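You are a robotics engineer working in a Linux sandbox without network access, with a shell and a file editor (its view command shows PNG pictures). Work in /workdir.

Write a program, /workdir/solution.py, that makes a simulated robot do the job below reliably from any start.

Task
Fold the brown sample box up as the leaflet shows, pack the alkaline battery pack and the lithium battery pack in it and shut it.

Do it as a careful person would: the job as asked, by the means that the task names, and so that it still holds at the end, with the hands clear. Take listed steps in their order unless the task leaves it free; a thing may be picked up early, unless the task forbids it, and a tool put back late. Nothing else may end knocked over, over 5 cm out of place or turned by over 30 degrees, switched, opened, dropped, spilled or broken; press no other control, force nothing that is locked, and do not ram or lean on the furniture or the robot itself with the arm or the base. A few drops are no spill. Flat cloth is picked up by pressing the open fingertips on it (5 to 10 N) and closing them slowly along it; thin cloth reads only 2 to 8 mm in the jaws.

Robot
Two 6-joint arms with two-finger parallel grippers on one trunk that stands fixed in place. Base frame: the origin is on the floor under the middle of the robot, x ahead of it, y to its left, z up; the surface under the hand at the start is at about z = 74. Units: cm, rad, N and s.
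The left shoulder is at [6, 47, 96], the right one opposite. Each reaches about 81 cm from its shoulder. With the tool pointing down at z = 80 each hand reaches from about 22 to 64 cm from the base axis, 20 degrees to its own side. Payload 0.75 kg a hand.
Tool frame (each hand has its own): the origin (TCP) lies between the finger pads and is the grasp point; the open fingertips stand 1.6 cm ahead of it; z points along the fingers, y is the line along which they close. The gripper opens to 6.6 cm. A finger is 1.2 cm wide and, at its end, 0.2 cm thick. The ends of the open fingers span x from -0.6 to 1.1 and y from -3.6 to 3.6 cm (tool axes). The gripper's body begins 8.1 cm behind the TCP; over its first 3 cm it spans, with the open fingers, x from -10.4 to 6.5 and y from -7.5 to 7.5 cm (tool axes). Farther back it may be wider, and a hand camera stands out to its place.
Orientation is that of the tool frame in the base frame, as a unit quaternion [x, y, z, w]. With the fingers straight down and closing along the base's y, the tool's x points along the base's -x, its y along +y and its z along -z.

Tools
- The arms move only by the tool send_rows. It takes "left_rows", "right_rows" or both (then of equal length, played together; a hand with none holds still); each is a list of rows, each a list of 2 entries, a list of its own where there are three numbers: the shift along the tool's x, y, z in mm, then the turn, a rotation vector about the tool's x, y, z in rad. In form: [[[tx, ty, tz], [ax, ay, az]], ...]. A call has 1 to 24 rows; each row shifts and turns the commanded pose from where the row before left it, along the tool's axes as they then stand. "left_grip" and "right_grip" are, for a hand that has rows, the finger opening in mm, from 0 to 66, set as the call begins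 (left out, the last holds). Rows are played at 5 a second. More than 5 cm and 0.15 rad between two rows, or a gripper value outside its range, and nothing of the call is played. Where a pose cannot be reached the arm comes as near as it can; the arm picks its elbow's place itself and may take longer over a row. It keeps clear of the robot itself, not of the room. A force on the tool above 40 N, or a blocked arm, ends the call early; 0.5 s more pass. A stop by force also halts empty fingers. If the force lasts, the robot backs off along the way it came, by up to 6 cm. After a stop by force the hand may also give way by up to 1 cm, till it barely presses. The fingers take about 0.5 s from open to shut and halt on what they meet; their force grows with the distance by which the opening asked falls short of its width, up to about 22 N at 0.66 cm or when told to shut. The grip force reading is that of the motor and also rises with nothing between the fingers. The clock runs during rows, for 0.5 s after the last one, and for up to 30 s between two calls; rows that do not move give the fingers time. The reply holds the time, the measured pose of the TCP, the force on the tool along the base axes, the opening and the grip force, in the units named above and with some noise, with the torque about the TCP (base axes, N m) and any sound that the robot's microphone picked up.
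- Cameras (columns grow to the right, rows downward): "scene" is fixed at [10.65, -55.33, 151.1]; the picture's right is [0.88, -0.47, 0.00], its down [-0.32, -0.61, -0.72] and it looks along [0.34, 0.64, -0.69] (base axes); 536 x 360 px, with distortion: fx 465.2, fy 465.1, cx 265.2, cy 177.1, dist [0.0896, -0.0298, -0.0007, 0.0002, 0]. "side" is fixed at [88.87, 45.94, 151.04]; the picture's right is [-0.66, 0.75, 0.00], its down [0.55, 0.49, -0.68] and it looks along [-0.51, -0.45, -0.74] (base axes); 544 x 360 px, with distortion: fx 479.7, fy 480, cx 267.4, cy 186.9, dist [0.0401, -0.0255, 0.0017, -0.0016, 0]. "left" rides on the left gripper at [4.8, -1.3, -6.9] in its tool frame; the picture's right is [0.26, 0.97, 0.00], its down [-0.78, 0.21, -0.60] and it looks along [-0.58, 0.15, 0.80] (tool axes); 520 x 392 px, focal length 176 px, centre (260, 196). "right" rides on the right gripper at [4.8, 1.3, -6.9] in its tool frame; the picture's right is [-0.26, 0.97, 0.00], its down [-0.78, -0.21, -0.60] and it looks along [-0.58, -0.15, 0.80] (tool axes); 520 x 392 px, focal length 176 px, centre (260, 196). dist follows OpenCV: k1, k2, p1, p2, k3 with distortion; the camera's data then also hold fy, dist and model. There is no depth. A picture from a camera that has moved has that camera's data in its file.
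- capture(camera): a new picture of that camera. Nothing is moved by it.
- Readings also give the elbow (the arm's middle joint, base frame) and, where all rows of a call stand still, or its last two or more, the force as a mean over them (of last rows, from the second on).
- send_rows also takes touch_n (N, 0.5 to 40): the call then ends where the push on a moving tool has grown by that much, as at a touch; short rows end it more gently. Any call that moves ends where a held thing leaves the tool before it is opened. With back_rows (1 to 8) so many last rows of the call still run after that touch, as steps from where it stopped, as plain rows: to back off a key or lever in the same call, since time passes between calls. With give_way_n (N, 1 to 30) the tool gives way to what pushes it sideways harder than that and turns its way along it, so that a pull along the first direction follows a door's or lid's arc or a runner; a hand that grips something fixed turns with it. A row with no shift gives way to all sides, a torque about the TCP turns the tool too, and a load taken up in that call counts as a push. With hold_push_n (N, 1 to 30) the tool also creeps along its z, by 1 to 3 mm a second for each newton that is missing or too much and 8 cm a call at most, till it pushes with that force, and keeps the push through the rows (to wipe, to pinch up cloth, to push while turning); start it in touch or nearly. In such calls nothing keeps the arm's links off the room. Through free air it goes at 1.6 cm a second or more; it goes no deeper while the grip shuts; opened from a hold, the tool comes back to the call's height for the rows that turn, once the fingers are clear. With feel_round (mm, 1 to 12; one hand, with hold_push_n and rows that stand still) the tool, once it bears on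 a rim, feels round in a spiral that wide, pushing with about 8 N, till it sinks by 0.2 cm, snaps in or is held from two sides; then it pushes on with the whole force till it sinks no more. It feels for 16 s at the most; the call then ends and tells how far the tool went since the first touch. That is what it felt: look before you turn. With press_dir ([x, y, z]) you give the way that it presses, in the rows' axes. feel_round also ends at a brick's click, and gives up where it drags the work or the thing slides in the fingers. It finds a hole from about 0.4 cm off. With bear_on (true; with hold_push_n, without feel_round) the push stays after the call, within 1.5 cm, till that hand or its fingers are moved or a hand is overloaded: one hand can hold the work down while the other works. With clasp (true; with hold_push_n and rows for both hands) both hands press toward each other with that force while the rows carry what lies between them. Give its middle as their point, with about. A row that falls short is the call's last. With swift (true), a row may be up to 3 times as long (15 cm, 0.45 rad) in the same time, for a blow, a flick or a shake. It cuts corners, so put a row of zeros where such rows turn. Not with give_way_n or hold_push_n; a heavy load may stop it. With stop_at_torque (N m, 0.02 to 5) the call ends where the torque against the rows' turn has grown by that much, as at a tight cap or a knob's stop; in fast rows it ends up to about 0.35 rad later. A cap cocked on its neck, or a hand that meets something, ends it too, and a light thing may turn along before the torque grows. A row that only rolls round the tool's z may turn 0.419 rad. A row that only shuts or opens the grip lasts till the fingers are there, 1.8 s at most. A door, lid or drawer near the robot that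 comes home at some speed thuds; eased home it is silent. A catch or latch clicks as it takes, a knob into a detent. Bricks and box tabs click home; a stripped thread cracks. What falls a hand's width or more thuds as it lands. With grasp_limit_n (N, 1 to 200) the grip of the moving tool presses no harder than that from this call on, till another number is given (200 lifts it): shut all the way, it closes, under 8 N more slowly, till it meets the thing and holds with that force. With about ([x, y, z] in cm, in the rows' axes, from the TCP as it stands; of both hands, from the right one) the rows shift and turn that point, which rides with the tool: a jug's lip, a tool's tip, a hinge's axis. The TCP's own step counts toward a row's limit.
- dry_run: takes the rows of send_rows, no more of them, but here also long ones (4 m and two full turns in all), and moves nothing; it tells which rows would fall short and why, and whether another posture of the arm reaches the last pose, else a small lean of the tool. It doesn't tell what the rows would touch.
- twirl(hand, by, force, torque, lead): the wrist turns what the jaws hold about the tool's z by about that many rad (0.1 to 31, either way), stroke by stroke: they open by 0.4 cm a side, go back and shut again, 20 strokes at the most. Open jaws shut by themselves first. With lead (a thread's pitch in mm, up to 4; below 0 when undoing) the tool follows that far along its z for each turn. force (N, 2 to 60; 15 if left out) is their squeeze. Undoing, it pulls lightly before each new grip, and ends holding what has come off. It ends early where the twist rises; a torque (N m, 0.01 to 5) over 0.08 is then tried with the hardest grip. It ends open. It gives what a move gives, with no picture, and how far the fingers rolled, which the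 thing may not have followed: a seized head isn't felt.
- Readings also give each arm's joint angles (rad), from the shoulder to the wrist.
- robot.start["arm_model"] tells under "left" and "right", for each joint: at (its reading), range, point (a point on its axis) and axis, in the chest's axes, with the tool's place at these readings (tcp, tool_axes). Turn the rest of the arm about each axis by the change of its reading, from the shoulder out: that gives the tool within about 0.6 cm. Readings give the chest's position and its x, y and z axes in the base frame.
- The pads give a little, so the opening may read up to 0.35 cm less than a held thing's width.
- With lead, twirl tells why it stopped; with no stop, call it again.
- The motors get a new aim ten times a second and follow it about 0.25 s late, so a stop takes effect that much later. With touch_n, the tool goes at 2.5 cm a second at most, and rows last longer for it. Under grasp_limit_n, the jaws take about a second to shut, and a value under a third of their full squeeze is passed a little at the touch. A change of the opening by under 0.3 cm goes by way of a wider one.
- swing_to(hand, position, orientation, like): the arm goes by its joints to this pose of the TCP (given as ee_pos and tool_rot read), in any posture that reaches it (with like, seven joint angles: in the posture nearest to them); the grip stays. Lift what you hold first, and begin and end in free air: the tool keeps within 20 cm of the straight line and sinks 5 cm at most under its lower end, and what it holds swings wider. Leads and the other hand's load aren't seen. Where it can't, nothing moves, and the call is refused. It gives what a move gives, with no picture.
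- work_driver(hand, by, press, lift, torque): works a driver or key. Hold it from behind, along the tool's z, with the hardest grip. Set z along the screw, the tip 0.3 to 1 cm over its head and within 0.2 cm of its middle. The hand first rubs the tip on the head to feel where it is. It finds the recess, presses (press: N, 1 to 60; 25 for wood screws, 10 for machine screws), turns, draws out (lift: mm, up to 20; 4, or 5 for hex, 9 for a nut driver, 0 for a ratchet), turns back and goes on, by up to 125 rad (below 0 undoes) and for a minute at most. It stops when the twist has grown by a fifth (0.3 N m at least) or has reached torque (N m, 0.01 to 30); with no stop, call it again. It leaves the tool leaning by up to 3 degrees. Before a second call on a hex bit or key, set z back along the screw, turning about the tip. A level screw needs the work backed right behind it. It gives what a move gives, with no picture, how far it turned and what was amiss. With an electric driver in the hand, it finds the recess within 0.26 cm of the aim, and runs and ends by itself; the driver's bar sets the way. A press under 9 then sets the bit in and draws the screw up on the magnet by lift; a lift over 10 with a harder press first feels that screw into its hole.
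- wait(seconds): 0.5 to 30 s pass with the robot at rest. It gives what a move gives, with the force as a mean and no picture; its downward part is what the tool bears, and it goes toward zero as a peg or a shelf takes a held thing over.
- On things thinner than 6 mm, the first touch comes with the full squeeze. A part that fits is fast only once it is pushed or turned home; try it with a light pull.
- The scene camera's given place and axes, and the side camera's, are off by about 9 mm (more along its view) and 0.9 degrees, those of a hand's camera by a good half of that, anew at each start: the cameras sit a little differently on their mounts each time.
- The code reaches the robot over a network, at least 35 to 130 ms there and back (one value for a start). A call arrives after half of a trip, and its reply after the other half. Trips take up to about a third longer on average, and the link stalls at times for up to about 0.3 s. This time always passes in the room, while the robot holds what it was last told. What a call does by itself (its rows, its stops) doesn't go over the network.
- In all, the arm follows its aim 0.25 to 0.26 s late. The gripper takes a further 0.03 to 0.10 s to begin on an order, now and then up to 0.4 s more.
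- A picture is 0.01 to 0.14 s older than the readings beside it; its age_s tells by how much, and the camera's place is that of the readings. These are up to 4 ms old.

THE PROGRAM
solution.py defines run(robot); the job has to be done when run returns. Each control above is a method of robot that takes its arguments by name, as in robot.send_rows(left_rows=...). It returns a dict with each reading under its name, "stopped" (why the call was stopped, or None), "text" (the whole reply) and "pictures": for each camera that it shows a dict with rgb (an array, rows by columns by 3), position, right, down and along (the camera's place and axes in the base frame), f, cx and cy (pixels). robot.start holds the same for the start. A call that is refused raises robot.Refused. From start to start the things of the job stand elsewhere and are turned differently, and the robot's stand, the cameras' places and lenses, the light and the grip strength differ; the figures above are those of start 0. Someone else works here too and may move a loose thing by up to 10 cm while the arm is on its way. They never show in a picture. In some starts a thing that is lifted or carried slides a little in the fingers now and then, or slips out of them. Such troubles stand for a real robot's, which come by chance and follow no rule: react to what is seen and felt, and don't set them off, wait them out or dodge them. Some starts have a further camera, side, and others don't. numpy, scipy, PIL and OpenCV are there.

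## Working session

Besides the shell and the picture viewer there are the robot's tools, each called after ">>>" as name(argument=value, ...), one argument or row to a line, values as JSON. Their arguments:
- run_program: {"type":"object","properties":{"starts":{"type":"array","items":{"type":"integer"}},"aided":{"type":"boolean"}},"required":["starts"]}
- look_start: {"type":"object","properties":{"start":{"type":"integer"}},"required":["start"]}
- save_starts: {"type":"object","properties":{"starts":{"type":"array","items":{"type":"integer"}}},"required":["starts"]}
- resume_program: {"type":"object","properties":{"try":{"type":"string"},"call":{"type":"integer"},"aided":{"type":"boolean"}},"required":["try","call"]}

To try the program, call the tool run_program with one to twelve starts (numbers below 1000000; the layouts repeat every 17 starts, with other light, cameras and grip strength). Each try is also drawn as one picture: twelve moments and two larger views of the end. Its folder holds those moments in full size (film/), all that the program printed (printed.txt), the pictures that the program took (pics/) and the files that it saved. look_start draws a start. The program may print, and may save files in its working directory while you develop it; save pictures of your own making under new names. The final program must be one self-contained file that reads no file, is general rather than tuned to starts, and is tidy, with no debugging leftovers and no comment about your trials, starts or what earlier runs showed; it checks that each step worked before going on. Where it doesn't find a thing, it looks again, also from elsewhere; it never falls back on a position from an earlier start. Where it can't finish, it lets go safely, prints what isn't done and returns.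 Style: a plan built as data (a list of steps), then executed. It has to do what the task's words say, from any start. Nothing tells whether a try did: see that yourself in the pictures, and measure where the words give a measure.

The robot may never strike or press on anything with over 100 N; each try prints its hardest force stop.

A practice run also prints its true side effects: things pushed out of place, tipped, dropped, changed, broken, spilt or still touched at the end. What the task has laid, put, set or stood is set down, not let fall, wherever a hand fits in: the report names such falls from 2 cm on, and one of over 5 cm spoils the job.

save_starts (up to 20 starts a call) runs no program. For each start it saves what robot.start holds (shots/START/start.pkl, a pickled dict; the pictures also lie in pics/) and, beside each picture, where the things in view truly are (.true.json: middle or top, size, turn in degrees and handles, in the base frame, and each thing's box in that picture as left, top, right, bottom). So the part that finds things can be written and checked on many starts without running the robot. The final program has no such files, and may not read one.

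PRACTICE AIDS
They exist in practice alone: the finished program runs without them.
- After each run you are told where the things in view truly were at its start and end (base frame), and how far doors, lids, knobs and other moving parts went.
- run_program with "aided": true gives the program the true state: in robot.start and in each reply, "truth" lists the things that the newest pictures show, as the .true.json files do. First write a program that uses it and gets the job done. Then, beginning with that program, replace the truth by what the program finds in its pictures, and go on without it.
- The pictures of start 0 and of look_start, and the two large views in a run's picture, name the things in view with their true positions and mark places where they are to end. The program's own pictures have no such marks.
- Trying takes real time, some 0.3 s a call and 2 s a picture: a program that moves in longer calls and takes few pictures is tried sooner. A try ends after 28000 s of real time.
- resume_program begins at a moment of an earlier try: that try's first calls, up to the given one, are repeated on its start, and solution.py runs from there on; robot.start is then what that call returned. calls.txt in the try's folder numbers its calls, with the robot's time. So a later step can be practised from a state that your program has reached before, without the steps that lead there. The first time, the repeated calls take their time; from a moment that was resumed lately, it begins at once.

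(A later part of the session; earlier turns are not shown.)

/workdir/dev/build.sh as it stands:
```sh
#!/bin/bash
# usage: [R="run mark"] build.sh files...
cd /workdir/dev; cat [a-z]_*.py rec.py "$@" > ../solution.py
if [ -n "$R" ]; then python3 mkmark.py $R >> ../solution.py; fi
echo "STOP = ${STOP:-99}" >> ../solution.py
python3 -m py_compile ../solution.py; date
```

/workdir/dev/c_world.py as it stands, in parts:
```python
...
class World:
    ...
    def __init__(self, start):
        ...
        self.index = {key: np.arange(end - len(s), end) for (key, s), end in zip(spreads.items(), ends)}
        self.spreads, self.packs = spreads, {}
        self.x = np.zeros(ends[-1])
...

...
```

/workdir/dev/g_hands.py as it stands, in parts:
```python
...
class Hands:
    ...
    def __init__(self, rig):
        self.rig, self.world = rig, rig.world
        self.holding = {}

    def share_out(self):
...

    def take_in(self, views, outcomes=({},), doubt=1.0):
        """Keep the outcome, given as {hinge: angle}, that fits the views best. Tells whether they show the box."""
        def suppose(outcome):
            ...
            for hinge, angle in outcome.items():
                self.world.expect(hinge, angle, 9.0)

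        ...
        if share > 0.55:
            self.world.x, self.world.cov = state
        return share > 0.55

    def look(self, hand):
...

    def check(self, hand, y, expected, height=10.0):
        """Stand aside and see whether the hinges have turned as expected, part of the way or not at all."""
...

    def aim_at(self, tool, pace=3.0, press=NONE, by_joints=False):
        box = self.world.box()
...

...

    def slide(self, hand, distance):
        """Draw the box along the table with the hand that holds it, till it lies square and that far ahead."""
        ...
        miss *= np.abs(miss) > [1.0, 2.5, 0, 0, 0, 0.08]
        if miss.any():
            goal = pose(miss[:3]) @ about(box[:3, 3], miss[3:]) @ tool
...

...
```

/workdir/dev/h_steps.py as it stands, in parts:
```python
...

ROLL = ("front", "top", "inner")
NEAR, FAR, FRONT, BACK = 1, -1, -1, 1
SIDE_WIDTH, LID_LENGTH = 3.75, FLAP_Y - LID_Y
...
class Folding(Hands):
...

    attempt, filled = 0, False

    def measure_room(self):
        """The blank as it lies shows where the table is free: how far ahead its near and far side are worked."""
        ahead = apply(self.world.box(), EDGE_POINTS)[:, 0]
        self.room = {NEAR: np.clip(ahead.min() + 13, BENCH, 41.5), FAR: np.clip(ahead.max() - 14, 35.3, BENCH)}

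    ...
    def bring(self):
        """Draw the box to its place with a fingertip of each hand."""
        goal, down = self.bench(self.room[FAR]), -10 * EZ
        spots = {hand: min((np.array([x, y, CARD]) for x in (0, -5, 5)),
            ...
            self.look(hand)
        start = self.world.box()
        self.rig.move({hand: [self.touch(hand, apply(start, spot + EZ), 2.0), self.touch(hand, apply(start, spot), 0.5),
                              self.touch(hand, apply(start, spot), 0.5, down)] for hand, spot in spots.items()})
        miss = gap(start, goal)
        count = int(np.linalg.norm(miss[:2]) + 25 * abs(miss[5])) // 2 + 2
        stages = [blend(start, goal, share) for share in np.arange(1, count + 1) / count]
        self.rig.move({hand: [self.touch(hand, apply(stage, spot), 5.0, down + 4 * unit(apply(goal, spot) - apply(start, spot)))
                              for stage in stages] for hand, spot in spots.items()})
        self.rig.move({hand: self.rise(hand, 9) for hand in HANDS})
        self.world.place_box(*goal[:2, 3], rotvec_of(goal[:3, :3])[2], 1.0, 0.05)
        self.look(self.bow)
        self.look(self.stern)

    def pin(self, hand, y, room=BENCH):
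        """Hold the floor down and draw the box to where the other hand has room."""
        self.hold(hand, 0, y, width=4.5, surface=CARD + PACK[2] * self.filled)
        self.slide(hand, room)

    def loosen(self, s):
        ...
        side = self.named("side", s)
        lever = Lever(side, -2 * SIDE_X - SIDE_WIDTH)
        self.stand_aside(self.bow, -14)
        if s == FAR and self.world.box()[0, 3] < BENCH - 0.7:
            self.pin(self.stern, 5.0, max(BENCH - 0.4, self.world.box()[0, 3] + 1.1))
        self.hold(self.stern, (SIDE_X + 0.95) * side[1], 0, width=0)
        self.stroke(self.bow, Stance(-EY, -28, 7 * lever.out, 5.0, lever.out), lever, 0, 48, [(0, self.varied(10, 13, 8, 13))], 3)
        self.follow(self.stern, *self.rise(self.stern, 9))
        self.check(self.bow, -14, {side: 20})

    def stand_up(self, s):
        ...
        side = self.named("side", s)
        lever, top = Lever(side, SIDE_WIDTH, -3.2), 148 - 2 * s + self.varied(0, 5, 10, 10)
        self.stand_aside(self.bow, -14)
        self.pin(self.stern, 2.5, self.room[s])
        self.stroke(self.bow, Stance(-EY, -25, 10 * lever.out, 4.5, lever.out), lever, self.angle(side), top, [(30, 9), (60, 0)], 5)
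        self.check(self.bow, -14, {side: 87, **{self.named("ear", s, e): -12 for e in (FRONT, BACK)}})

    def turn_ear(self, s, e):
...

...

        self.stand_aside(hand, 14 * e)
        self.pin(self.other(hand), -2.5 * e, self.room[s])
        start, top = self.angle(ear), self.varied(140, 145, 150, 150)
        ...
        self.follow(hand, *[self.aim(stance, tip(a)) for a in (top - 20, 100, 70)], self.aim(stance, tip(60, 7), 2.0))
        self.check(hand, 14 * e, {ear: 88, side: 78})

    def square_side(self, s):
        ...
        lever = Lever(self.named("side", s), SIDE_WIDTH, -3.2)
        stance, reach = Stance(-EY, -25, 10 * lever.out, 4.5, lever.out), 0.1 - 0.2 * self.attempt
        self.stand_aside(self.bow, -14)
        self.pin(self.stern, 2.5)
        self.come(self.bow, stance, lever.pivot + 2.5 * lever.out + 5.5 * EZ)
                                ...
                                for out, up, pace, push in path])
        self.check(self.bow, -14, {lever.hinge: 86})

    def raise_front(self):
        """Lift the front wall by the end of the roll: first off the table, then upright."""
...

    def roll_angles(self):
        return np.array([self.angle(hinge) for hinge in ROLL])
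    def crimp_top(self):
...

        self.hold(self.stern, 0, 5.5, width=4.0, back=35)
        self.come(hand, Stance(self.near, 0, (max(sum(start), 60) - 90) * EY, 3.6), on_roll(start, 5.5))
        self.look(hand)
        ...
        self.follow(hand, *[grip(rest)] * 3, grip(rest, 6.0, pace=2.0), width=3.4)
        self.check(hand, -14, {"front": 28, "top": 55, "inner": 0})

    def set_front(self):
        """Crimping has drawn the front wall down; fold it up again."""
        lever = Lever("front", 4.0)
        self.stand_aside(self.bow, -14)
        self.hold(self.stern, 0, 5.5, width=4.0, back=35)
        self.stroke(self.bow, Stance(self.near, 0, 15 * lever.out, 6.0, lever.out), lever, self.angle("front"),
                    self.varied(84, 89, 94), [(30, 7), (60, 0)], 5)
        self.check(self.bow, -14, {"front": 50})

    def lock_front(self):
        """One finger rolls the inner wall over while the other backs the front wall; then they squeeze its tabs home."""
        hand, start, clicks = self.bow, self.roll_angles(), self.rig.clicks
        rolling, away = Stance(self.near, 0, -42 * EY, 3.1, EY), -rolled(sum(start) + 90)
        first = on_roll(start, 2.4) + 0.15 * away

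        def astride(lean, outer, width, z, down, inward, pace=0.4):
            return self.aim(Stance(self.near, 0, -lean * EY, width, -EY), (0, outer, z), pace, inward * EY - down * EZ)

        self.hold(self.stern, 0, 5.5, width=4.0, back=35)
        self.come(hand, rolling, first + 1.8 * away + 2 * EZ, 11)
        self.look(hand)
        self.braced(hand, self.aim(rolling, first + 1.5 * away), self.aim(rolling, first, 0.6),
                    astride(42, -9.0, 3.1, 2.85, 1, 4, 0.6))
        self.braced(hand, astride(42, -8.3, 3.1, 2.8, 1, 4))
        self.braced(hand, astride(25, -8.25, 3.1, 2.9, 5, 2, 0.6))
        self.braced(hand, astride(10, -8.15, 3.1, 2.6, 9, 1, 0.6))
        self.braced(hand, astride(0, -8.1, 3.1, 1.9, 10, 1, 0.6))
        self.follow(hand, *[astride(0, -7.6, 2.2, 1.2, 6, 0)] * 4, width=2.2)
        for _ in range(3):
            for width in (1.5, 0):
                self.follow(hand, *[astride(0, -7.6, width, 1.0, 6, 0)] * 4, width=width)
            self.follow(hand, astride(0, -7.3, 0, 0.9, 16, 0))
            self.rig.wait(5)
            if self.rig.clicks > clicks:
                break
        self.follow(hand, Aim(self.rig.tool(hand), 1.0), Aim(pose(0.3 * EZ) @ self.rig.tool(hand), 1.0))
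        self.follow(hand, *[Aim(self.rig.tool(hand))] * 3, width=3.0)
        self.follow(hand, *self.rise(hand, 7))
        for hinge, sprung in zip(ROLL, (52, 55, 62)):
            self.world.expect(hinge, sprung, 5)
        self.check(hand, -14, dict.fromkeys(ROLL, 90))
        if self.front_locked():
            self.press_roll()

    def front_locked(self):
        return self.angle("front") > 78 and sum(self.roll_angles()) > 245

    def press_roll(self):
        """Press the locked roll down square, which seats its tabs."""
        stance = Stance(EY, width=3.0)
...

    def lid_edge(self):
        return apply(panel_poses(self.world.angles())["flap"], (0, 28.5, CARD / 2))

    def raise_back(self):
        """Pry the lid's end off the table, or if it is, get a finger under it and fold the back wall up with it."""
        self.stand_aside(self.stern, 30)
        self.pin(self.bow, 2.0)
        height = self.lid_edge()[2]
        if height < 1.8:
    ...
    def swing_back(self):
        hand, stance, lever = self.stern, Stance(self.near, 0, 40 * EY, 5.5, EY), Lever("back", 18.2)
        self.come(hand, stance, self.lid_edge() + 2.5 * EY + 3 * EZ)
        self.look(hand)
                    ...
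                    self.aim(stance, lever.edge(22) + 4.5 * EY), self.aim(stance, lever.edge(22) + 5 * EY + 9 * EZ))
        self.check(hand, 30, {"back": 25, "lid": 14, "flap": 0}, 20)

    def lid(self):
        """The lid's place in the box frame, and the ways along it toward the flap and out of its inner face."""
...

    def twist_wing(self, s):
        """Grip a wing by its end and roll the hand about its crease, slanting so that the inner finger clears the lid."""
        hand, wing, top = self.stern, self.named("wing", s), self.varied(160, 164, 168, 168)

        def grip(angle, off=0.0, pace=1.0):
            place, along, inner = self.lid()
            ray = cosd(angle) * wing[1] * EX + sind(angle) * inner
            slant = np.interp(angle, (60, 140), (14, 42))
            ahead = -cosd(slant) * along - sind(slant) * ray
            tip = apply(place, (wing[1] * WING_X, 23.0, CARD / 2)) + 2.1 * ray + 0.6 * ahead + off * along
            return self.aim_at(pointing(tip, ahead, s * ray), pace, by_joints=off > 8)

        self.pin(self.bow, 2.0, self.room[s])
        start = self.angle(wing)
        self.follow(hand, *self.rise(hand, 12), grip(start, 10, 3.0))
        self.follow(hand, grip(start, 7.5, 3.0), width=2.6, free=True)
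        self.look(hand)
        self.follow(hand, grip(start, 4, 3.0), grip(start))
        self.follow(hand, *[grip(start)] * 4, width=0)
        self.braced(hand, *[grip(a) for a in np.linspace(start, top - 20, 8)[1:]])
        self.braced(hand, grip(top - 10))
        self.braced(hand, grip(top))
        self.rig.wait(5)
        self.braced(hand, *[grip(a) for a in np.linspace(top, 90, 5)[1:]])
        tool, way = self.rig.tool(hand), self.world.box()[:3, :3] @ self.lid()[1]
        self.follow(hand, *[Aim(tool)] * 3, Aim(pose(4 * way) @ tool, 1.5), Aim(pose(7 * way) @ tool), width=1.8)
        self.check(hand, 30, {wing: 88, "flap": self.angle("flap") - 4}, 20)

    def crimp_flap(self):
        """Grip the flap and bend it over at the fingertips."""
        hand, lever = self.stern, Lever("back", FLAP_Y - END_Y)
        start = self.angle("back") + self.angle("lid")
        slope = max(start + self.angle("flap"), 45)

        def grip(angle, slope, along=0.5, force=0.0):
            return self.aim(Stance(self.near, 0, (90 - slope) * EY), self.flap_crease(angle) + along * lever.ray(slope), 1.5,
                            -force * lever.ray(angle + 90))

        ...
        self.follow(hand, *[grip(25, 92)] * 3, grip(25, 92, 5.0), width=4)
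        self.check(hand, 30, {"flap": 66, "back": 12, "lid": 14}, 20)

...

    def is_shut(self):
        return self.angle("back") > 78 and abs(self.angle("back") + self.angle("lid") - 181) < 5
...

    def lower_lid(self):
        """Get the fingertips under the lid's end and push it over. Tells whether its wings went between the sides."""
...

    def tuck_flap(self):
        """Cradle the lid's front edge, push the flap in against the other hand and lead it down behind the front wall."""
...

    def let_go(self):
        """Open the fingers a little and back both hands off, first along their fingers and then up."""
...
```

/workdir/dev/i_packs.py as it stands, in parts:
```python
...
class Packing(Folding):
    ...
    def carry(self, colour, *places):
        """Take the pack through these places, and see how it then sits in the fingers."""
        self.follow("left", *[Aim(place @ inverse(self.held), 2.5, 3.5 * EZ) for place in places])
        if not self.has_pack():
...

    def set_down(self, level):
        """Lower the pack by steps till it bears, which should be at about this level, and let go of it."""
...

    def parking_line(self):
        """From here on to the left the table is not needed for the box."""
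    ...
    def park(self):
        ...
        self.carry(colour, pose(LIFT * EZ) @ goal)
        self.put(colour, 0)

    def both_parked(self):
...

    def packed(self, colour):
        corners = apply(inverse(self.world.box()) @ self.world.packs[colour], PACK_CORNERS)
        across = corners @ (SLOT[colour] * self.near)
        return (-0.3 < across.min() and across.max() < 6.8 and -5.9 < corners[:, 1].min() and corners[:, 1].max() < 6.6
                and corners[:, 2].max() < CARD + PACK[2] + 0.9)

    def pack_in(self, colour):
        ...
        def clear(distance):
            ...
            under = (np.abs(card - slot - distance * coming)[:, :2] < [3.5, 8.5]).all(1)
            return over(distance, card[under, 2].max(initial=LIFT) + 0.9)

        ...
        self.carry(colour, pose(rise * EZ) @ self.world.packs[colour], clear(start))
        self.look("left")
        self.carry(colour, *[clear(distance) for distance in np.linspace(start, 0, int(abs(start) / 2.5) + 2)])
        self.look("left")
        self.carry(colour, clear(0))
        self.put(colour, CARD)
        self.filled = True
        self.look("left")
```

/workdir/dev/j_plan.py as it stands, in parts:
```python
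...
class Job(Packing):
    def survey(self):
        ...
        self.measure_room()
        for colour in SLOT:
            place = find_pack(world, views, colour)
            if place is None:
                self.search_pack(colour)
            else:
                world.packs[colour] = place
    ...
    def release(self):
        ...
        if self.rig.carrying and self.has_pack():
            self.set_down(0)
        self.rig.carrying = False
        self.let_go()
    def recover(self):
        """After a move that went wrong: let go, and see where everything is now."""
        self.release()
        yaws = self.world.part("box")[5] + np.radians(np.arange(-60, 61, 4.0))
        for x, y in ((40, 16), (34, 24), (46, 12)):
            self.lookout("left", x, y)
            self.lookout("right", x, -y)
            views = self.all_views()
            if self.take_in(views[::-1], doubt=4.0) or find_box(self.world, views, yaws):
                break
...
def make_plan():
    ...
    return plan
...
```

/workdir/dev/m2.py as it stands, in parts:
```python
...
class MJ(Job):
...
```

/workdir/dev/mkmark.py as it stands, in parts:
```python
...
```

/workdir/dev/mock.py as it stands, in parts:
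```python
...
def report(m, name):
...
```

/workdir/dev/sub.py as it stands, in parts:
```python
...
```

```bash
cd /workdir/dev; mkdir -p old/v3; cp [a-z]_*.py old/v3; python3 - <<'E'
from sub import *
import re
# ---- hands
sub('c_world.py',"self.spreads, self.packs = spreads, {}","self.spreads, self.packs, self.stowed = spreads, {}, {}")
sub('g_hands.py',"        self.holding = {}\n","        self.holding, self.hoped = {}, {}\n")
sub('g_hands.py','def take_in(self, views, outcomes=({},), doubt=1.0):','def take_in(self, views, outcomes=({},), doubt=1.0, spread=9.0):')
sub('g_hands.py','self.world.expect(hinge, angle, 9.0)','self.world.expect(hinge, angle, spread)')
sub('g_hands.py',"""            self.world.x, self.world.cov = state
""","""            self.world.x, self.world.cov = state
            self.world.packs.update({colour: self.world.box() @ place for colour, place in self.world.stowed.items()})
""")
s=open('g_hands.py').read()
a=s.index('    def check(self'); b=s.index('    def aim_at')
s=s[:a]+'''    def outcomes(self, shares):
        """How the hinges would stand if they had turned by these shares of what was hoped for."""
        now = self.world.angles()
        return [{hinge: now[hinge] + share * (angle - now[hinge]) for hinge, angle in self.hoped.items()} for share in shares]

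    def check(self, hand, y, height=10.0, spread=9.0):
        """Stand aside and see whether the hinges have turned as hoped, part of the way or not at all."""
        close = self.rig.view(hand)
        self.stand_aside(hand, y, height)
        views = [self.rig.view(hand), self.rig.view(self.other(hand)), close]
        if not self.take_in(views, self.outcomes((1, 0.5, 0)), 2.0, spread):
            raise Failed("the box is not where it was")
        self.hoped = {}

'''+s[b:]
a=s.index('    def slide(self'); b=s.index('        if miss.any():')
s=s[:a]+'''    def way_to_bench(self, distance):
        """The shift and turn that the box needs, as far as they matter. It must not lie too near the robot."""
        miss = gap(self.world.box(), self.bench(distance)) * [1, 1, 0, 0, 0, 1]
        return miss * (np.abs(miss) > [0.5 if miss[0] > 0 else 1.0, 2.5, 0, 0, 0, 0.06])

    def slide(self, hand, distance):
        """Draw the box along the table with the hand that holds it, till it lies square and that far ahead."""
        box, tool, miss = self.world.box(), self.rig.tool(hand), self.way_to_bench(distance)
'''+s[b:]
open('g_hands.py','w').write(s)
# ---- steps
f='h_steps.py'
sub(f,"{NEAR: np.clip(ahead.min() + 13, BENCH, 41.5), FAR: np.clip(ahead.max() - 14, 35.3, BENCH)}","{NEAR: np.clip(ahead.max() - 9.5, 39.3, 41), FAR: np.clip(ahead.max() - 14, 36.8, BENCH)}")
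sub(f,"ahead = apply(self.world.box(), EDGE_POINTS)[:, 0]","farthest = apply(self.world.box(), EDGE_POINTS)[:, 0].max()"); sub(f,"ahead.max()","farthest",2)
sub(f,"goal, down = self.bench(self.room[FAR]), -10 * EZ","goal, presses = self.bench(self.room[FAR]), dict.fromkeys(HANDS, 8.0)")
s=open(f).read()
a=s.index('        start = self.world.box()\n'); b=s.index('        self.rig.move({hand: self.rise(hand, 9) for')
s=s[:a]+'''        start = self.world.box()
        self.rig.move({hand: [self.touch(hand, apply(start, spot + EZ), 2.0), self.touch(hand, apply(start, spot), 0.5),
                              self.touch(hand, apply(start, spot), 0.5, -presses[hand] * EZ)] for hand, spot in spots.items()})
        miss = gap(start, goal)
        for share in np.linspace(0, 1, int(np.linalg.norm(miss[:2]) + 25 * abs(miss[5])) // 4 + 2)[1:]:
            aims = {}
            for hand, spot in spots.items():
                presses[hand] -= 0.7 * max(self.rig.reply[hand + "_ft_force"][2] - 18, 0)
                drag = 4 * unit(apply(goal, spot) - apply(start, spot))
                aims[hand] = self.touch(hand, apply(blend(start, goal, share), spot), 5.0, drag - presses[hand] * EZ)
            self.rig.move({hand: [aim] for hand, aim in aims.items()}, count=4)
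'''+s[b:]
s=s.replace("""            aims = {}
            for hand, spot in spots.items():
                presses[hand] -= 0.7 * max(self.rig.reply[hand + "_ft_force"][2] - 18, 0)
                drag = 4 * unit(apply(goal, spot) - apply(start, spot))
                aims[hand] = self.touch(hand, apply(blend(start, goal, share), spot), 5.0, drag - presses[hand] * EZ)
            self.rig.move({hand: [aim] for hand, aim in aims.items()}, count=4)
""","""            presses = {hand: press - 0.7 * max(self.rig.reply[hand + "_ft_force"][2] - 18, 0) for hand, press in presses.items()}
            self.rig.move({hand: [self.touch(hand, apply(blend(start, goal, share), spot), 5.0,
                                             4 * unit(apply(goal, spot) - apply(start, spot)) - presses[hand] * EZ)
                                  for share in shares] for hand, spot in spots.items()})
""").replace("""        for share in np.linspace(0, 1, int(np.linalg.norm(miss[:2]) + 25 * abs(miss[5])) // 4 + 2)[1:]:
""","""        count = int(np.linalg.norm(miss[:2]) + 25 * abs(miss[5])) // 5 + 1
        for shares in np.linspace(0, 1, 5 * count + 1)[1:].reshape(count, 5):
""")
open(f,'w').write(s)
sub(f,"""        lever = Lever(side, -2 * SIDE_X - SIDE_WIDTH)
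        self.stand_aside(self.bow, -14)
        if s == FAR and self.world.box()[0, 3] < BENCH - 0.7:
            self.pin(self.stern, 5.0, max(BENCH - 0.4, self.world.box()[0, 3] + 1.1))
""","""        lever, room = Lever(side, -2 * SIDE_X - SIDE_WIDTH), self.room[FAR] if s == NEAR else self.room[NEAR] - 0.7
        self.hoped = {side: 20}
        self.stand_aside(self.bow, -14)
        if self.way_to_bench(room).any():
            self.pin(self.stern, 5.0, room)
""")
sub(f,"self.check(self.bow, -14, {side: 20})","self.check(self.bow, -14)")
sub(f,"""self.varied(0, 5, 10, 10)
""","""self.varied(0, 5, 10, 10)
        self.hoped = {side: 87, **{self.named("ear", s, e): -12 for e in (FRONT, BACK)}}
""")
sub(f,"""self.check(self.bow, -14, {side: 87, **{self.named("ear", s, e): -12 for e in (FRONT, BACK)}})""","self.check(self.bow, -14)")
sub(f,"""        self.stand_aside(hand, 14 * e)
""","""        self.hoped = {ear: 88, side: 78}
        self.stand_aside(hand, 14 * e)
""")
sub(f,"self.check(hand, 14 * e, {ear: 88, side: 78})","self.check(hand, 14 * e)")
sub(f,"""0.1 - 0.2 * self.attempt
""","""0.1 - 0.2 * self.attempt
        self.hoped = {lever.hinge: 86}
""")
sub(f,"self.check(self.bow, -14, {lever.hinge: 86})","self.check(self.bow, -14)")
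s=open(f).read()
a=s.index('    def raise_front(self'); b=s.index('    def roll_angles')
s=s[:a]+'''    def lever_up(self, e):
        """Pin the front or back wall by its crease and tilt the tray up from it by one of its sides."""
        hand, wall = (self.bow, "front") if e == FRONT else (self.stern, "back")
        lifter, top = self.other(hand), (42 if e == FRONT else 32) + 4 * self.attempt
        stance, spot = Stance(self.inward[lifter], 35, width=2.8), SIDE_X * self.near - 3.0 * e * EY + 1.9 * EZ

        def grip(angle, force=0.0):
            tilted = about(hinge_point(wall), -np.radians(angle) * PANELS[wall][2])
            return self.aim_at(tilted @ stance.tool_at(spot), 1.0, force * tilted[:3, 2])

        self.hoped = {wall: 0.63 * (top - 12)}
        self.stand_aside(lifter, -14 * e)
        self.hold(hand, 0, e * (END_Y + 1.2), width=2.4, back=38)
        self.slide(hand, BENCH + 0.5)
        self.come(lifter, stance, spot - 4.5 * stance.rot[:, 2])
        self.look(lifter)
        self.follow(lifter, grip(0))
        self.follow(lifter, *[grip(0)] * 4, width=0)
        self.follow(lifter, *[grip(angle, 3) for angle in np.linspace(0, top, 6)[1:]])
        self.rig.wait(5)
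        self.follow(lifter, *[grip(angle) for angle in np.linspace(top, 0, 4)[1:]])
        self.follow(lifter, *[grip(0)] * 3, self.aim(stance, spot - 4.5 * stance.rot[:, 2], 1.5), width=2.4)
        self.follow(hand, *self.rise(hand, 9))
        self.check(hand, *((-14, 10) if e == FRONT else (30, 18)))

    def raise_front(self):
        """Get a finger under the end of the roll and fold the front wall up with it."""
        lever = Lever("front", 7.77)
        self.hoped = {"front": 45, "top": 0, "inner": 0}
        self.stand_aside(self.bow, -14)
        self.hold(self.stern, 0, 4.0, width=4.0, back=30)
        self.slide(self.stern, BENCH)
        self.stroke(self.bow, Stance(self.near, 0, 20 * lever.out, 4.5, lever.out), lever, self.angle("front"), 92,
                    [(30, 4), (60, 0)], 5)
        self.check(self.bow, -14)

    def front_raised(self):
        return self.stands(38, "front") or self.stands(30, "top", "inner")

'''+s[b:]
a=s.index('    def lock_front(self'); b=s.index('    def lid_edge')
s=s[:a]+'''    def lock_front(self):
        """One finger rolls the inner wall over while the other backs the front wall; then they squeeze its tabs home."""
        hand, start, clicks = self.bow, self.roll_angles(), self.rig.clicks
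        rolling, away = Stance(self.near, 0, -42 * EY, 3.1, EY), -rolled(sum(start) + 90)
        first, curled = on_roll(start, 2.4) + 0.15 * away, 0.8 * self.stands(90, "top", "inner")

        def astride(lean, outer, width, z, down, inward, pace=0.4):
            return self.aim(Stance(self.near, 0, -lean * EY, width, -EY), (0, outer, z), pace, inward * EY - down * EZ)

        def squeeze(width, z, down, force=200):
            aim = astride(0, -7.7 if width else -7.45, width, z, down, 0)
            self.rig.move({hand: [aim] * 5}, {hand: width}, grasp_limit_n=force)

        self.hoped = dict(zip(ROLL, SPRUNG))
        self.hold(self.stern, 0, 5.5, width=4.0, back=35)
        self.come(hand, rolling, first + 1.8 * away + 2 * EZ, 11)
        self.look(hand)
        self.braced(hand, self.aim(rolling, first + 1.5 * away), self.aim(rolling, first, 0.6),
                    astride(42, -9.0, 3.1, 2.85 - curled, 1, 4, 0.6))
        self.braced(hand, astride(42, -8.3, 3.1, 2.8 - curled, 1, 4))
        self.braced(hand, astride(25, -8.25, 3.1, 2.9 - curled, 5, 2, 0.6))
        self.braced(hand, astride(10, -8.15, 3.1, 2.6 - curled / 2, 9, 1, 0.6))
        self.braced(hand, astride(0, -8.1, 3.1, 1.9, 10, 1, 0.6))
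        for width, z in ((2.2, 1.2), (1.5, 0.8), (0, 0.6)):
            squeeze(width, z, 7)
        self.rig.wait(4)
        for _ in range(5):
            if self.rig.clicks > clicks:
                break
            for width, z, down, force in ((1.4, 0.6, 4, 200), (1.4, 1.7, 0, 200), (0, 1.7, 0, 200), (0, 0.6, 14, 9), (0, 0.6, 10, 200)):
                squeeze(width, z, down, force)
            self.rig.wait(2)
        self.follow(hand, Aim(self.rig.tool(hand), 1.0), Aim(pose(0.3 * EZ) @ self.rig.tool(hand), 1.0))
        self.follow(hand, *[Aim(self.rig.tool(hand))] * 3, width=3.0)
        self.follow(hand, *self.rise(hand, 7))
        for hinge, angle in zip(ROLL, LATCHED if self.rig.clicks > clicks else SPRUNG):
            self.world.expect(hinge, angle, 3)
        self.hoped = dict(zip(ROLL, LATCHED))
        self.check(hand, -14, spread=3)
        if self.front_locked():
            self.press_roll()

    def front_locked(self):
        return self.angle("front") > 78 and sum(self.roll_angles()) > 245

    def press_roll(self):
        """Press the locked roll down square, which seats its tabs."""
        stance = Stance(EY, width=3.0)
        self.hoped = dict.fromkeys([*ROLL, ("side", 1), ("side", -1)], 90)
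        self.come(self.bow, stance, (0, -7.0, 5.5), 6)
        self.look(self.bow)
        self.follow(self.bow, self.aim(stance, (0, -7.0, 4.2), 1.0), self.aim(stance, (0, -7.0, 4.1), 0.5, -22 * EZ))
        self.rig.wait(2)
        self.follow(self.bow, *self.rise(self.bow, 9))
        self.check(self.bow, -14, spread=2)

'''+s[b:]
a=s.index('    def raise_back(self'); b=s.index('        self.come(hand, stance, self.lid_edge()')
s=s[:a]+'''    def lid_lifted(self):
        return self.lid_edge()[2] > 2.0

    def raise_back(self):
        """Get a finger under the lid's end and fold the back wall up with it."""
        hand, stance, lever = self.stern, Stance(self.near, 0, 40 * EY, 5.5, EY), Lever("back", 18.2)
        self.hoped = {"back": 28, "lid": 8, "flap": 0}
        self.stand_aside(hand, 30)
        self.pin(self.bow, 2.0)
'''+s[b:]
s=s.replace('self.check(hand, 30, {"back": 25, "lid": 14, "flap": 0}, 20)','self.check(hand, 30, 20)')
a=s.index('    def lid(self'); b=s.index('    def crimp_flap')
s=s[:a]+'''    def twist_wing(self, s):
        """Grip a wing by its end and roll the hand about its crease, slanting so that the inner finger clears the lid.

        The lid is raised meanwhile where the wrist would else have to pass through its straight posture."""
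        hand, wing, top = self.stern, self.named("wing", s), self.varied(160, 164, 168, 168)

        def lid(rise):
            return panel_poses({"back": self.angle("back") + rise, "lid": self.angle("lid")})["lid"]

        def grip(angle, off=0.0, pace=1.0, raised=True):
            steep = raised * (s == FAR) * (62 - self.lid_slope())
            place = lid(np.interp(angle, (start + 10, max(start + 50, 110)), (0, steep)))
            along, ray = place[:3, 1], cosd(angle) * wing[1] * EX + sind(angle) * place[:3, 2]
            slant = np.interp(angle, (60, 140), (14, 42))
            ahead = -cosd(slant) * along - sind(slant) * ray
            tip = apply(place, (wing[1] * WING_X, 23.0, CARD / 2)) + 2.1 * ray + 0.6 * ahead + off * along
            return self.aim_at(pointing(tip, ahead, s * ray), pace, by_joints=off > 8)

        self.hoped = {wing: 88, "back": self.angle("back") + 3, "flap": self.angle("flap") - 3}
        self.pin(self.bow, 2.0, self.room[s])
        start = self.angle(wing)
        self.follow(hand, *self.rise(hand, 12), grip(start, 10, 3.0))
        self.follow(hand, grip(start, 7.5, 3.0), width=2.6, free=True)
        self.look(hand)
        start = self.angle(wing)
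        self.follow(hand, grip(start, 4, 3.0), grip(start))
        self.follow(hand, *[grip(start)] * 4, width=0)
        self.braced(hand, *[grip(a) for a in np.linspace(start, top - 20, 8)[1:]])
        self.braced(hand, grip(top - 10))
        self.braced(hand, grip(top))
        self.rig.wait(5)
        self.braced(hand, *[grip(a) for a in np.linspace(top, 100, 5)[1:]], grip(90, raised=False))
        tool, way = self.rig.tool(hand), (self.world.box() @ lid(0))[:3, 1]
        self.follow(hand, *[Aim(tool)] * 3, Aim(pose(4 * way) @ tool, 1.5), Aim(pose(7 * way) @ tool), width=1.8)
        self.check(hand, 30, 20)

'''+s[b:]
s=s.replace('''    def lid_edge(self):''','''    def lid_slope(self):
        return self.angle("back") + self.angle("lid")

    def lid_edge(self):''').replace('start = self.angle("back") + self.angle("lid")','start = self.lid_slope()')
s=s.replace('''        self.pin(self.bow, 2.0)
        self.come(hand, Stance(self.near, 0, (90 - slope)''','''        self.hoped = {"flap": 66, "back": 20, "lid": 4}
        self.pin(self.bow, 2.0)
        self.come(hand, Stance(self.near, 0, (90 - slope)''').replace('self.check(hand, 30, {"flap": 66, "back": 12, "lid": 14}, 20)','self.check(hand, 30, 20)')
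s=s.replace('''        self.hold(self.stern, 0, 5.5, width=4.0, back=35)
        self.come(hand, Stance(self.near, 0, (max(sum''','''        self.hoped = {"front": 30, "top": 52, "inner": 0}
        self.hold(self.stern, 0, 5.5, width=4.0, back=35)
        self.come(hand, Stance(self.near, 0, (max(sum''').replace('self.check(hand, -14, {"front": 28, "top": 55, "inner": 0})','self.check(hand, -14, spread=5)')
s=s.replace('''        lever = Lever("front", 4.0)
''','''        lever = Lever("front", 4.0)
        self.hoped = {"front": 50}
''').replace('self.check(self.bow, -14, {"front": 50})','self.check(self.bow, -14)')
a=s.index('    def is_shut(self'); b=s.index('    def lower_lid')
s=s[:a]+'''    def lid_down(self):
        return self.lid_slope() > 167

    def lid_home(self):
        return self.lid_slope() > 177 - self.attempt

    def shut(self):
        self.hoped = dict(zip(LID, SHUT))
        if self.lower_lid():
            self.tuck_flap()
            self.press_home()
        self.check_lid(OPEN)

    def shut_tight(self):
        """Press a lid that has crept up down again."""
        self.hoped = dict(zip(LID, SHUT))
        self.come(self.stern, BACKING, (0, END_Y + 3, 3), 10)
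        self.come(self.bow, self.on_top(), on_lid(90, 90, 12.7) + 4 * EZ)
        self.look(self.bow)
        self.press_home()
        self.check_lid(AJAR)

    def check_lid(self, otherwise):
        self.let_go()
        self.stand_aside(self.stern, 16, 20)
        for hinge, angle in zip(LID, otherwise):
            self.world.expect(hinge, angle, 5)
        self.check(self.bow, -14, 16, spread=4)

'''+s[b:]
a=s.index('    def tuck_flap(self'); b=s.index('    def let_go')
s=s[:a]+'''    def behind(self, gap, force=0.0, pace=0.6):
        return self.aim(BACKING, (0, END_Y + CARD + gap, 2.8), pace, -force * EY)

    def on_top(self):
        return Stance(self.near, 0, -5 * EY, 3.4, EY)

    def tuck_flap(self):
        """Cradle the lid's front edge, push the flap in against the other hand and lead it down behind the front wall."""
        hand, stance = self.bow, Stance(self.near, 0, -17 * EY, 3.4, -EY)

        def cradle(lid, flap, force, pace=0.5, shift=NONE):
            return self.aim(stance, on_lid(90, lid, LID_LENGTH, flap, 1.5) + shift, pace, force * EY - 2 * EZ * (force > 0))

        self.follow(hand, self.aim(*self.holding.pop(hand), 1.0), self.aim(Stance(EY, 40, width=4.0), (0, -11, 6), 1.5))
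        self.follow(hand, self.aim(stance, (0, -11, 10), by_joints=True), width=3.4, free=True)
        self.look(hand)
        flap = self.angle("flap")
        self.follow(hand, cradle(70, flap, 0, 2.0, 1.5 * EZ - 0.6 * EY), cradle(72, flap, 0))
        self.follow(self.stern, *self.rise(self.stern, 11), self.aim(BACKING, (0, 11, 8)), self.behind(1.6, pace=3.0), self.behind(0))
        self.rig.move({hand: [cradle(73, 85, 1), cradle(74, 104, 2)], self.stern: [self.behind(0, 3)]})
        self.follow(hand, cradle(82, 102, 2))
        self.follow(hand, self.aim(self.on_top(), on_lid(90, 82, 12.7), 0.5, -2 * EZ))

    def press_home(self):
        """Hold the lid down and the back wall upright till their creases have given."""
        self.rig.move({self.bow: [self.aim(self.on_top(), on_lid(90, 90, 12.7), 0.5, -7 * EZ)], self.stern: [self.behind(0, 4)]})
        self.rig.wait(DWELL[self.attempt])
        self.follow(self.bow, *self.rise(self.bow, 10))
        self.follow(self.stern, self.behind(3, pace=1.0))

'''+s[b:]
s=s.replace('''ROLL = ("front", "top", "inner")
''','''ROLL, SPRUNG, LATCHED = ("front", "top", "inner"), (52, 55, 63), (89, 80, 99)
LID, OPEN, AJAR, SHUT = ("back", "lid", "flap"), (52, 40, 68), (85, 88, 87), (89, 92, 87)
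BACKING = Stance(EY, -45, width=4.0)
DWELL = (30, 30, 30, 30, 30)
''')
open(f,'w').write(s)
# ---- packs
f='i_packs.py'; s=open(f).read()
a=s.index('    def set_down(self'); b=s.index('    def parking_line')
s=s[:a]+'''    def lower(self, level):
        """Lower the pack by steps till it bears. Tells whether that is at about this level."""
        start, free = self.rig.tool("left"), []
        height = apply(start @ self.held, PACK_CORNERS)[:, 2].min() - TABLE_Z - level
        for rest in [*np.linspace(max(height, 0.9), 0.9, int(max(height, 0) / 1.2) + 2)[1:], *np.arange(0.4, -2, -0.3)]:
            self.follow("left", Aim(pose((rest - height) * EZ) @ start, 0.6, 1.5 * EZ))
            rest, push = height + self.rig.tool("left")[2, 3] - start[2, 3], self.rig.reply["left_ft_force"][2]
            if rest < -0.4 or len(free) > 1 and push > max(free) + (4 if rest < 0.5 else 11):
                break
            if len(free) < 2 or rest > 0.5 and push < max(free) + 2:
                free.append(push)
        return rest < 0.8

    def let_off(self):
        """Open the fingers a little and draw them up, clear of the pack. Gives the pack's place."""
        self.rig.carrying, tool = False, self.rig.tool("left")
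        self.follow("left", *[Aim(tool)] * 3, Aim(tool @ pose(-2 * EZ), 0.7), Aim(tool @ pose(-4.5 * EZ), 1.5), width=5.6)
        self.follow("left", Aim(tool @ pose(-7.5 * EZ)), width=6.6)
        return tool @ self.held

    def leave(self, colour):
        self.world.packs[colour] = self.let_off()
        if not self.see_pack(colour):
            self.search_pack(colour)

'''+s[b:]
s=s.replace("        self.put(colour, 0)\n","        self.lower(0)\n        self.leave(colour)\n").replace("2.5, 3.5 * EZ)","2.5, 2.5 * EZ)").replace("max(initial=LIFT) + 0.9","max(initial=LIFT) + 0.7")
s=s.replace('''    def packed(self, colour):
''','''    def packed(self, colour):
        return colour in self.world.stowed

    def lies_in_box(self, colour):
''')
s=s.replace('''        self.look("left")
        self.carry(colour, clear(0))
        self.put(colour, CARD)
        self.filled = True
        self.look("left")
''','''        for _ in range(3):
            self.look("left")
            self.carry(colour, clear(0))
            if self.lower(CARD):
                break
            self.carry(colour, clear(0))
        self.leave(colour)
        self.look("left")
        if self.lies_in_box(colour):
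            self.world.stowed[colour] = inverse(self.world.box()) @ self.world.packs[colour]
''')
open(f,'w').write(s)
sub('h_steps.py',"    attempt, filled = 0, False\n","    attempt = 0\n"); sub('h_steps.py',"PACK[2] * self.filled","PACK[2] * (len(self.world.stowed) == 2)")
# ---- plan
f='j_plan.py'
sub(f,"            self.set_down(0)\n","            self.lower(0)\n            self.let_off()\n")
sub(f,"""        self.release()
        yaws""","""        self.release()
        for hand in HANDS:
            self.rig.swing(hand, self.rig.tool(hand))
        yaws""")
sub(f,"self.take_in(views[::-1], doubt=4.0)","self.take_in(views[::-1], self.outcomes((1, 0.75, 0.5, 0.25, 0)), 4.0)")
sub(f,"""        for colour in SLOT:
            place = find_pack(self.world, views, colour)
            if place is not None and np.linalg.norm(gap(place, self.world.packs[colour])[:2]) > 2:
                self.world.packs[colour] = place
""","""        self.hoped = {}
        for colour in () if self.lid_down() else SLOT:
            place = find_pack(self.world, views, colour)
            if place is not None and np.linalg.norm(gap(place, self.world.packs[colour])[:2]) > 2:
                self.world.packs[colour] = place
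                self.world.stowed.pop(colour, None)
""")
sub(f,"""[Step("fold the front wall up", (Job.raise_front,), (Job.front_raised,), 6),""","""[Step("lift the front wall off the table", (Job.lever_up, FRONT), (Job.stands, 12, "front")),
             Step("fold the front wall up", (Job.raise_front,), (Job.front_raised,), back=1),""")
sub(f,"""(Job.stands, 45, "top")""","""(Job.stands, 45, "top", "inner")""")
sub(f,"""4, back=5),
             Step("fold the back wall up with the lid", (Job.raise_back,), (Job.stands, 30, "back", "lid"), 8)]""","""back=6),
             Step("lift the lid off the table", (Job.lever_up, BACK), (Job.lid_lifted,)),
             Step("fold the back wall up with the lid", (Job.raise_back,), (Job.stands, 30, "back", "lid"), back=1)]""")
sub(f,"""(Job.is_shut,), 4, back=5)]""","""(Job.lid_down,), back=5),
             Step("press the lid home", (Job.shut_tight,), (Job.lid_home,), 4, back=1)]""")
f='xlib.py'
sub(f,"def take_in(s, views, outcomes=({},), doubt=1.0):","def take_in(s, views, outcomes=({},), doubt=1.0, spread=9.0):"); sub(f,"views, outcomes, doubt)\n","views, outcomes, doubt, spread)\n"); sub(f,"doubt=doubt,","doubt=doubt, spread=spread,")
sub(f,"first = st['done']","first = FIRST if FIRST is not None else st['done']; job.world.stowed = st.get('stowed', {})")
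sub(f,"'done': index}","'done': index, 'stowed': dict(s.world.stowed)}")
sub('build.sh','echo "STOP = ${STOP:-99}"','echo "STOP = ${STOP:-99}; FIRST = ${FIRST:-None}; $X"')
sub('m2.py',"""    def check(s,hand,y,expected,height=10.):
        s.stand_aside(hand,y,height)
        for h,a in expected.items(): s.world.expect(h,a,1)""","""    def check(s,hand,y,height=10.,spread=0):
        s.stand_aside(hand,y,height)
        for h,a in s.hoped.items(): s.world.expect(h,a,1)""")
s=open('m2.py').read(); a=s.index("    def set_down"); b=s.index("    def recover")
s=s[:a]+"""    def lower(s,level):
        st=s.rig.tool('left'); h=(st@s.held)[2,3]-74.95-level; s.follow('left',Aim(pose(-h*EZ)@st)); return True
"""+s[b:]
open('m2.py','w').write(s)
sub('mock.py',"'plate':2}","'plate':3}")
E
grep -n "filled\|self.put(" [a-z]_*.py; python3 m2.py 16,5 | sed -E 's/ t=[0-9]+//' | cut -c1-170
```

```text
   grip (1, 0)16 park() hands:21.9
   grip None   grip (1, 0)16 park() hands:31.1
16 bring() hands:12.6
16 loosen(1,) llim:11.6([ 39.  58.  57.  32.  55. -66.]#44) rplate:2.5 hands:5.4
16 loosen(-1,) lwrist:13.4 rreach:2.6 rlim:5.9([ 43.  64.  45.  22.  55. 123.]#59) lplate:2.3 hands:5.4
16 stand_up(-1,) hands:2.1(br2-cam#81)
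16 stand_up(1,) lwrist:10.9 lplate:2.4 hands:4.1 rbox:1.1(f3-('side', -1)#87)
16 turn_ear(1, -1) lwrist:14.2 hands:4.1 lbox:1.2(f3-('ear', 1, -1)#103)
16 turn_ear(1, 1) hands:4.1 rbox:1.3(f3-('ear', 1, 1)#117)
16 turn_ear(-1, 1) hands:2.5 lbox:1.0(f3-('ear', 1, -1)#123) rbox:1.2(f3-('ear', -1, 1)#128)
16 turn_ear(-1, -1) hands:2.5 lbox:1.3(f3-('ear', -1, -1)#143)
16 square_side(1,) lwrist:14.9 hands:5.4 rbox:1.2(f3-('ear', -1, 1)#149)
16 square_side(-1,) hands:4.4
16 lever_up(-1,) rreach:2.2 hands:6.8
16 raise_front() hands:4.9 rbox:1.0(f3-('ear', 1, 1)#181)
16 crimp_top() hands:4.3 lbox:0.4(f3-inner#198) rbox:1.0(f3-('ear', -1, 1)#189)
16 set_front() hands:5.7 lbox:0.7(f3-inner#206) rbox:1.3(f3-('ear', -1, 1)#202)
16 lock_front() hands:4.2 lbox:-1.6(f3-inner#247) rbox:1.3(f3-('ear', -1, 1)#212)
16 lever_up(1,) hands:8.2 rbox:1.4(f3-('ear', -1, 1)#265)
16 raise_back() hands:4.1
16 twist_wing(1,) hands:13.8 rbox:-1.6(f3-flap#298)
16 twist_wing(-1,) hands:6.7 lbox:1.0(f3-('side', 1)#304)
16 crimp_flap() hands:6.0 rbox:-2.1(f3-flap#326)
   grip (1, 0)16 pack_in('red',) hands:18.5
   grip (1, 0)16 pack_in('blue',) lreach:2.6 llim:10.1([ 52.  60.  48.  -0.  72. -38.]#352) hands:18.5
16 shut() lreach:2.6 hands:1.5(tip-tip#371) lbox:-0.2(f3-lid#377) rbox:-0.2(f3-flap#362)
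   grip (-1, 0)5 park() hands:7.8
   grip (-1, 0)5 park() hands:37.1
5 bring() hands:11.6
5 loosen(1,) rlim:11.6([ 39.  58.  57.  32.  55. -66.]#37) lplate:2.5 hands:5.4
5 loosen(-1,) lreach:2.9 llim:7.1([ 44.  63.  47.  22.  54. 123.]#61) rwrist:12.9 rplate:1.8 hands:5.4
5 stand_up(-1,) hands:2.1(cam-br2#74)
5 stand_up(1,) rwrist:10.5 rplate:1.9 hands:4.1 lbox:1.4(f3-('side', 1)#80)
5 turn_ear(1, -1) rwrist:13.7 hands:4.1 rbox:1.2(f3-('ear', -1, -1)#96)
5 turn_ear(1, 1) hands:4.1 lbox:1.3(f3-('ear', -1, 1)#110)
5 turn_ear(-1, 1) hands:2.5 lbox:1.2(f3-('ear', 1, 1)#121) rbox:0.9(f3-('ear', -1, -1)#116)
5 turn_ear(-1, -1) hands:2.5 rbox:1.3(f3-('ear', 1, -1)#136)
5 square_side(1,) rwrist:14.9 hands:5.4 lbox:1.2(f3-('ear', 1, 1)#142)
5 square_side(-1,) hands:4.4
5 lever_up(-1,) lreach:2.2 hands:6.8
5 raise_front() hands:4.9 lbox:1.0(f3-('ear', -1, 1)#174)
5 crimp_top() hands:4.3 lbox:1.0(f3-('ear', 1, 1)#182) rbox:0.4(f3-inner#191)
5 set_front() hands:5.7 lbox:1.3(f3-('ear', 1, 1)#195) rbox:0.7(f3-inner#199)
5 lock_front() hands:4.2 lbox:1.3(f3-('ear', 1, 1)#205) rbox:-1.6(f3-inner#240)
5 lever_up(1,) hands:8.2 lbox:1.4(f3-('ear', 1, 1)#258)
5 raise_back() hands:4.1
5 twist_wing(1,) hands:13.8 lbox:-1.6(f3-flap#291)
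5 twist_wing(-1,) hands:6.7 rbox:1.3(f3-('side', -1)#297)
5 crimp_flap() hands:6.0 lbox:-2.1(f3-flap#319)
   grip (-1, 0)5 pack_in('red',) hands:5.1
   grip (-1, 15)5 pack_in('blue',) hands:5.1
5 shut() hands:1.5(tip-tip#367) lbox:-0.2(f3-flap#358) rbox:-0.2(f3-lid#373)
```

```bash
cd /workdir/dev; python3 - <<'E'
from sub import *
f='h_steps.py'
sub(f,"self.room[FAR] if s == NEAR else self.room[NEAR] - 0.7","self.room[FAR] if s == NEAR else BENCH + 0.7")
sub(f,"Stance(-EY, -28, 7 * lever.out, 5.0, lever.out)","Stance(-EY, -28, 7 * lever.out, 5.0 if s == NEAR else 6.6, lever.out)")
sub(f,"self.stroke(self.bow, Stance(-EY, -25, 10 * lever.out, 4.5, lever.out), lever, self.angle(side), top, [(30, 9), (60, 0)], 5)",
 "stance = Stance(-EY, -25, 10 * lever.out, 6.3 if s == NEAR else 4.5, lever.out)\n        self.stroke(self.bow, stance, lever, self.angle(side), top, [(30, 9), (60, 0)], 5)")
sub(f,"""        lifter, top = self.other(hand), (42 if e == FRONT else 32) + 4 * self.attempt
        stance, spot = Stance(self.inward[lifter], 35, width=2.8), SIDE_X * self.near - 3.0 * e * EY + 1.9 * EZ
""","""        lifter, top = self.other(hand), (40 if e == FRONT else 32) + 3 * self.attempt
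        stance = Stance(self.inward[lifter], 47 if e == FRONT else 37, width=2.8)
        spot = SIDE_X * self.near - 2.0 * e * EY + 1.8 * EZ
""")
sub(f,"self.slide(hand, BENCH + 0.5)","self.slide(hand, BENCH)")
E
python3 m2.py 16,5 21 | sed -E 's/ t=[0-9]+//' | cut -c1-170 | grep "loosen\|stand_up\|lever\|square_side(1"
```

```text
16 loosen(1,) llim:11.6([ 39.  58.  57.  32.  55. -66.]#44) rplate:2.5 hands:5.4
16 loosen(-1,) lwrist:13.9 rreach:2.9 rlim:6.8([ 44.  63.  47.  22.  54. 123.]#59) lplate:2.7 hands:4.6
16 stand_up(-1,) hands:2.1(br2-cam#81)
16 stand_up(1,) lwrist:12.0 hands:3.5 rbox:1.1(f3-('side', -1)#87)
16 square_side(1,) lwrist:14.9 hands:5.4 rbox:1.2(f3-('ear', -1, 1)#149)
16 lever_up(-1,) hands:7.9 rbox:0.8(f3-('ear', 1, 1)#170)
16 lever_up(1,) hands:7.7 lbox:1.4(f3-top#275) rbox:1.4(f3-('ear', -1, 1)#265)
5 loosen(1,) rlim:11.6([ 39.  58.  57.  32.  55. -66.]#37) lplate:2.5 hands:5.4
5 loosen(-1,) lreach:2.9 llim:6.8([ 44.  63.  47.  22.  54. 123.]#52) rwrist:13.9 rplate:2.7 hands:4.6
5 stand_up(-1,) hands:2.1(cam-br2#74)
5 stand_up(1,) rwrist:11.5 rplate:2.8 hands:3.5 lbox:1.4(f3-('side', 1)#80)
5 square_side(1,) rwrist:14.9 hands:5.4 lbox:1.2(f3-('ear', 1, 1)#142)
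5 lever_up(-1,) hands:7.9 lbox:0.8(f3-('ear', -1, 1)#163)
5 lever_up(1,) hands:7.7 lbox:1.4(f3-('ear', 1, 1)#258) rbox:1.4(f3-top#268)
```

```bash
cd /workdir/dev; grep -h "STEP 12.*attempt 0" ../runs/050_start{27,21,19}/log.txt | cut -c1-60; n=$(grep -m1 "STEP 12" ../runs/050_start27/log.txt | grep -o "#[0-9]*" | tr -d '#'); R="050_start27 $n" ./build.sh xlib.py; echo $n
```

```text
STEP 12 fold the front wall up attempt 0 #230 t485 37.2 1.2 
STEP 12 fold the front wall up attempt 0 #248 t519 38.4 -0.3
STEP 12 fold the front wall up attempt 0 #248 t519 37.6 0.5 
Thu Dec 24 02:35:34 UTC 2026
230resume at call 230 step 12
```

>>> resume_program(
  try="050_start27",
  call=230,
  aided=true,
)

```text
start 27: the program ran to its end; ended at 1198 s after 378 calls; force stops 0; side effects: none; picture: runs/052_start27/film.png
truly, at the start (base frame, cm): brown sample box middle [47.3, -8.8, 74.1], turned 168.0 degrees; alkaline battery pack middle [44.7, 17.7, 74.9], turned 105.0 degrees; brown sample box inside top [47.2, -9.0, 74.3], turned 168.0 degrees; lithium battery pack middle [58.3, 11.1, 74.9], turned -176.0 degrees; brown sample box right back ear middle [35.5, -16.0, 74.1], turned to 0.0 degrees (shut 90.0, open 0.0); brown sample box right side middle [37.5, -6.7, 74.1], turned to 0.0 degrees (shut 90.0, open 0.0); brown sample box right lid wing middle [34.5, -25.3, 74.1], turned to 0.0 degrees (shut 90.0, open 0.0); brown sample box back wall middle [45.3, -18.1, 74.1], turned to -0.0 degrees (shut 90.0, open 0.0); brown sample box right front ear middle [39.5, 2.6, 74.1], turned to 0.0 degrees (shut 90.0, open 0.0); brown sample box lid middle [43.4, -26.9, 74.1], turned to -0.0 degrees (shut 90.0, open 0.0); brown sample box front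 wall middle [49.2, 0.5, 74.1], turned to -0.0 degrees (shut 90.0, open 0.0); brown sample box wall top middle [49.7, 2.7, 74.1], turned to 0.0 degrees (shut 90.0, open 0.0); brown sample box left back ear middle [55.1, -20.1, 74.1], turned to 0.0 degrees (shut 90.0, open 0.0); brown sample box lid flap middle [41.7, -35.3, 74.1], turned to 0.0 degrees (shut 90.0, open 0.0); brown sample box left side middle [57.1, -10.9, 74.1], turned to 0.0 degrees (shut 90.0, open 0.0); brown sample box inner wall middle [50.1, 4.8, 74.1], turned to 0.0 degrees (shut 90.0, open 0.0)
truly, at the end (base frame, cm): brown sample box inside top [37.9, 1.9, 74.3], turned 180.0 degrees; brown sample box wall top middle [37.9, 9.4, 77.9], turned to 78.7 degrees (shut 90.0, open 0.0); brown sample box front wall middle [37.9, 9.7, 76.0], turned to 89.3 degrees (shut 90.0, open 0.0); brown sample box inner wall middle [37.9, 9.0, 76.2], turned to 100.0 degrees (shut 90.0, open 0.0); brown sample box lid flap middle [37.9, 8.6, 75.7], turned to 85.8 degrees (shut 90.0, open 0.0); brown sample box back wall middle [37.8, -5.7, 76.0], turned to 88.5 degrees (shut 90.0, open 0.0); brown sample box lid middle [37.9, 1.4, 77.5], turned to 94.1 degrees (shut 90.0, open 0.0); brown sample box left side middle [46.0, 2.0, 76.0], turned to 89.6 degrees (shut 90.0, open 0.0); brown sample box left lid wing middle [45.6, 1.6, 76.1], turned to 87.8 degrees (shut 90.0, open 0.0); brown sample box right side middle [29.7, 2.1, 76.0], turned to 89.4 degrees (shut 90.0, open 0.0); brown sample box right lid wing middle [30.1, 1.7, 76.1], turned to 87.2 degrees (shut 90.0, open 0.0); box leaflet middle [73.1, -19.2, 87.3], turned -91.0 degrees; yellow t-shirt middle [66.5, 31.9, 75.1], its own corners (two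 of the hem, then the upper outer ends) [[78.5, 34.3, 75.3], [78.3, 27.8, 74.9], [69.7, 24.9, 74.9], [69.8, 39.2, 75.1]], the middle of its top edge [79.0, 32.2, 74.8], 27% lying open
truly, parts that move: brown sample box right back ear turns from 90 (shut) to 0 (open) degrees: 0 at the start, -60.6 to 150.2 on the way, 89.4 at the end; brown sample box right side turns from 90 (shut) to 0 (open) degrees: 0 at the start, -0.1 to 155.1 on the way, 89.4 at the end; brown sample box right lid wing turns from 90 (shut) to 0 (open) degrees: 0 at the start, 0 to 147.8 on the way, 87.2 at the end; brown sample box back wall turns from 90 (shut) to 0 (open) degrees: -0 at the start, -1 to 90.7 on the way, 88.5 at the end; brown sample box right front ear turns from 90 (shut) to 0 (open) degrees: 0 at the start, -60.7 to 156.2 on the way, 89.5 at the end; brown sample box lid turns from 90 (shut) to 0 (open) degrees: -0 at the start, -11.8 to 94.1 on the way, 94.1 at the end; brown sample box front wall turns from 90 (shut) to 0 (open) degrees: -0 at the start, -0 to 90.8 on the way, 89.3 at the end; brown sample box wall top turns from 90 (shut) to 0 (open) degrees: 0 at the start, 0 to 98.5 on the way, 78.7 at the end
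DONE #604 t1193 37.9 2.0 180 | F:89 T:79 I:100 B:88 L:94 P:86 s+:89 w+:87 e++:89 e+-:90 s-:90 w-:88 e-+:94 e--:90
```

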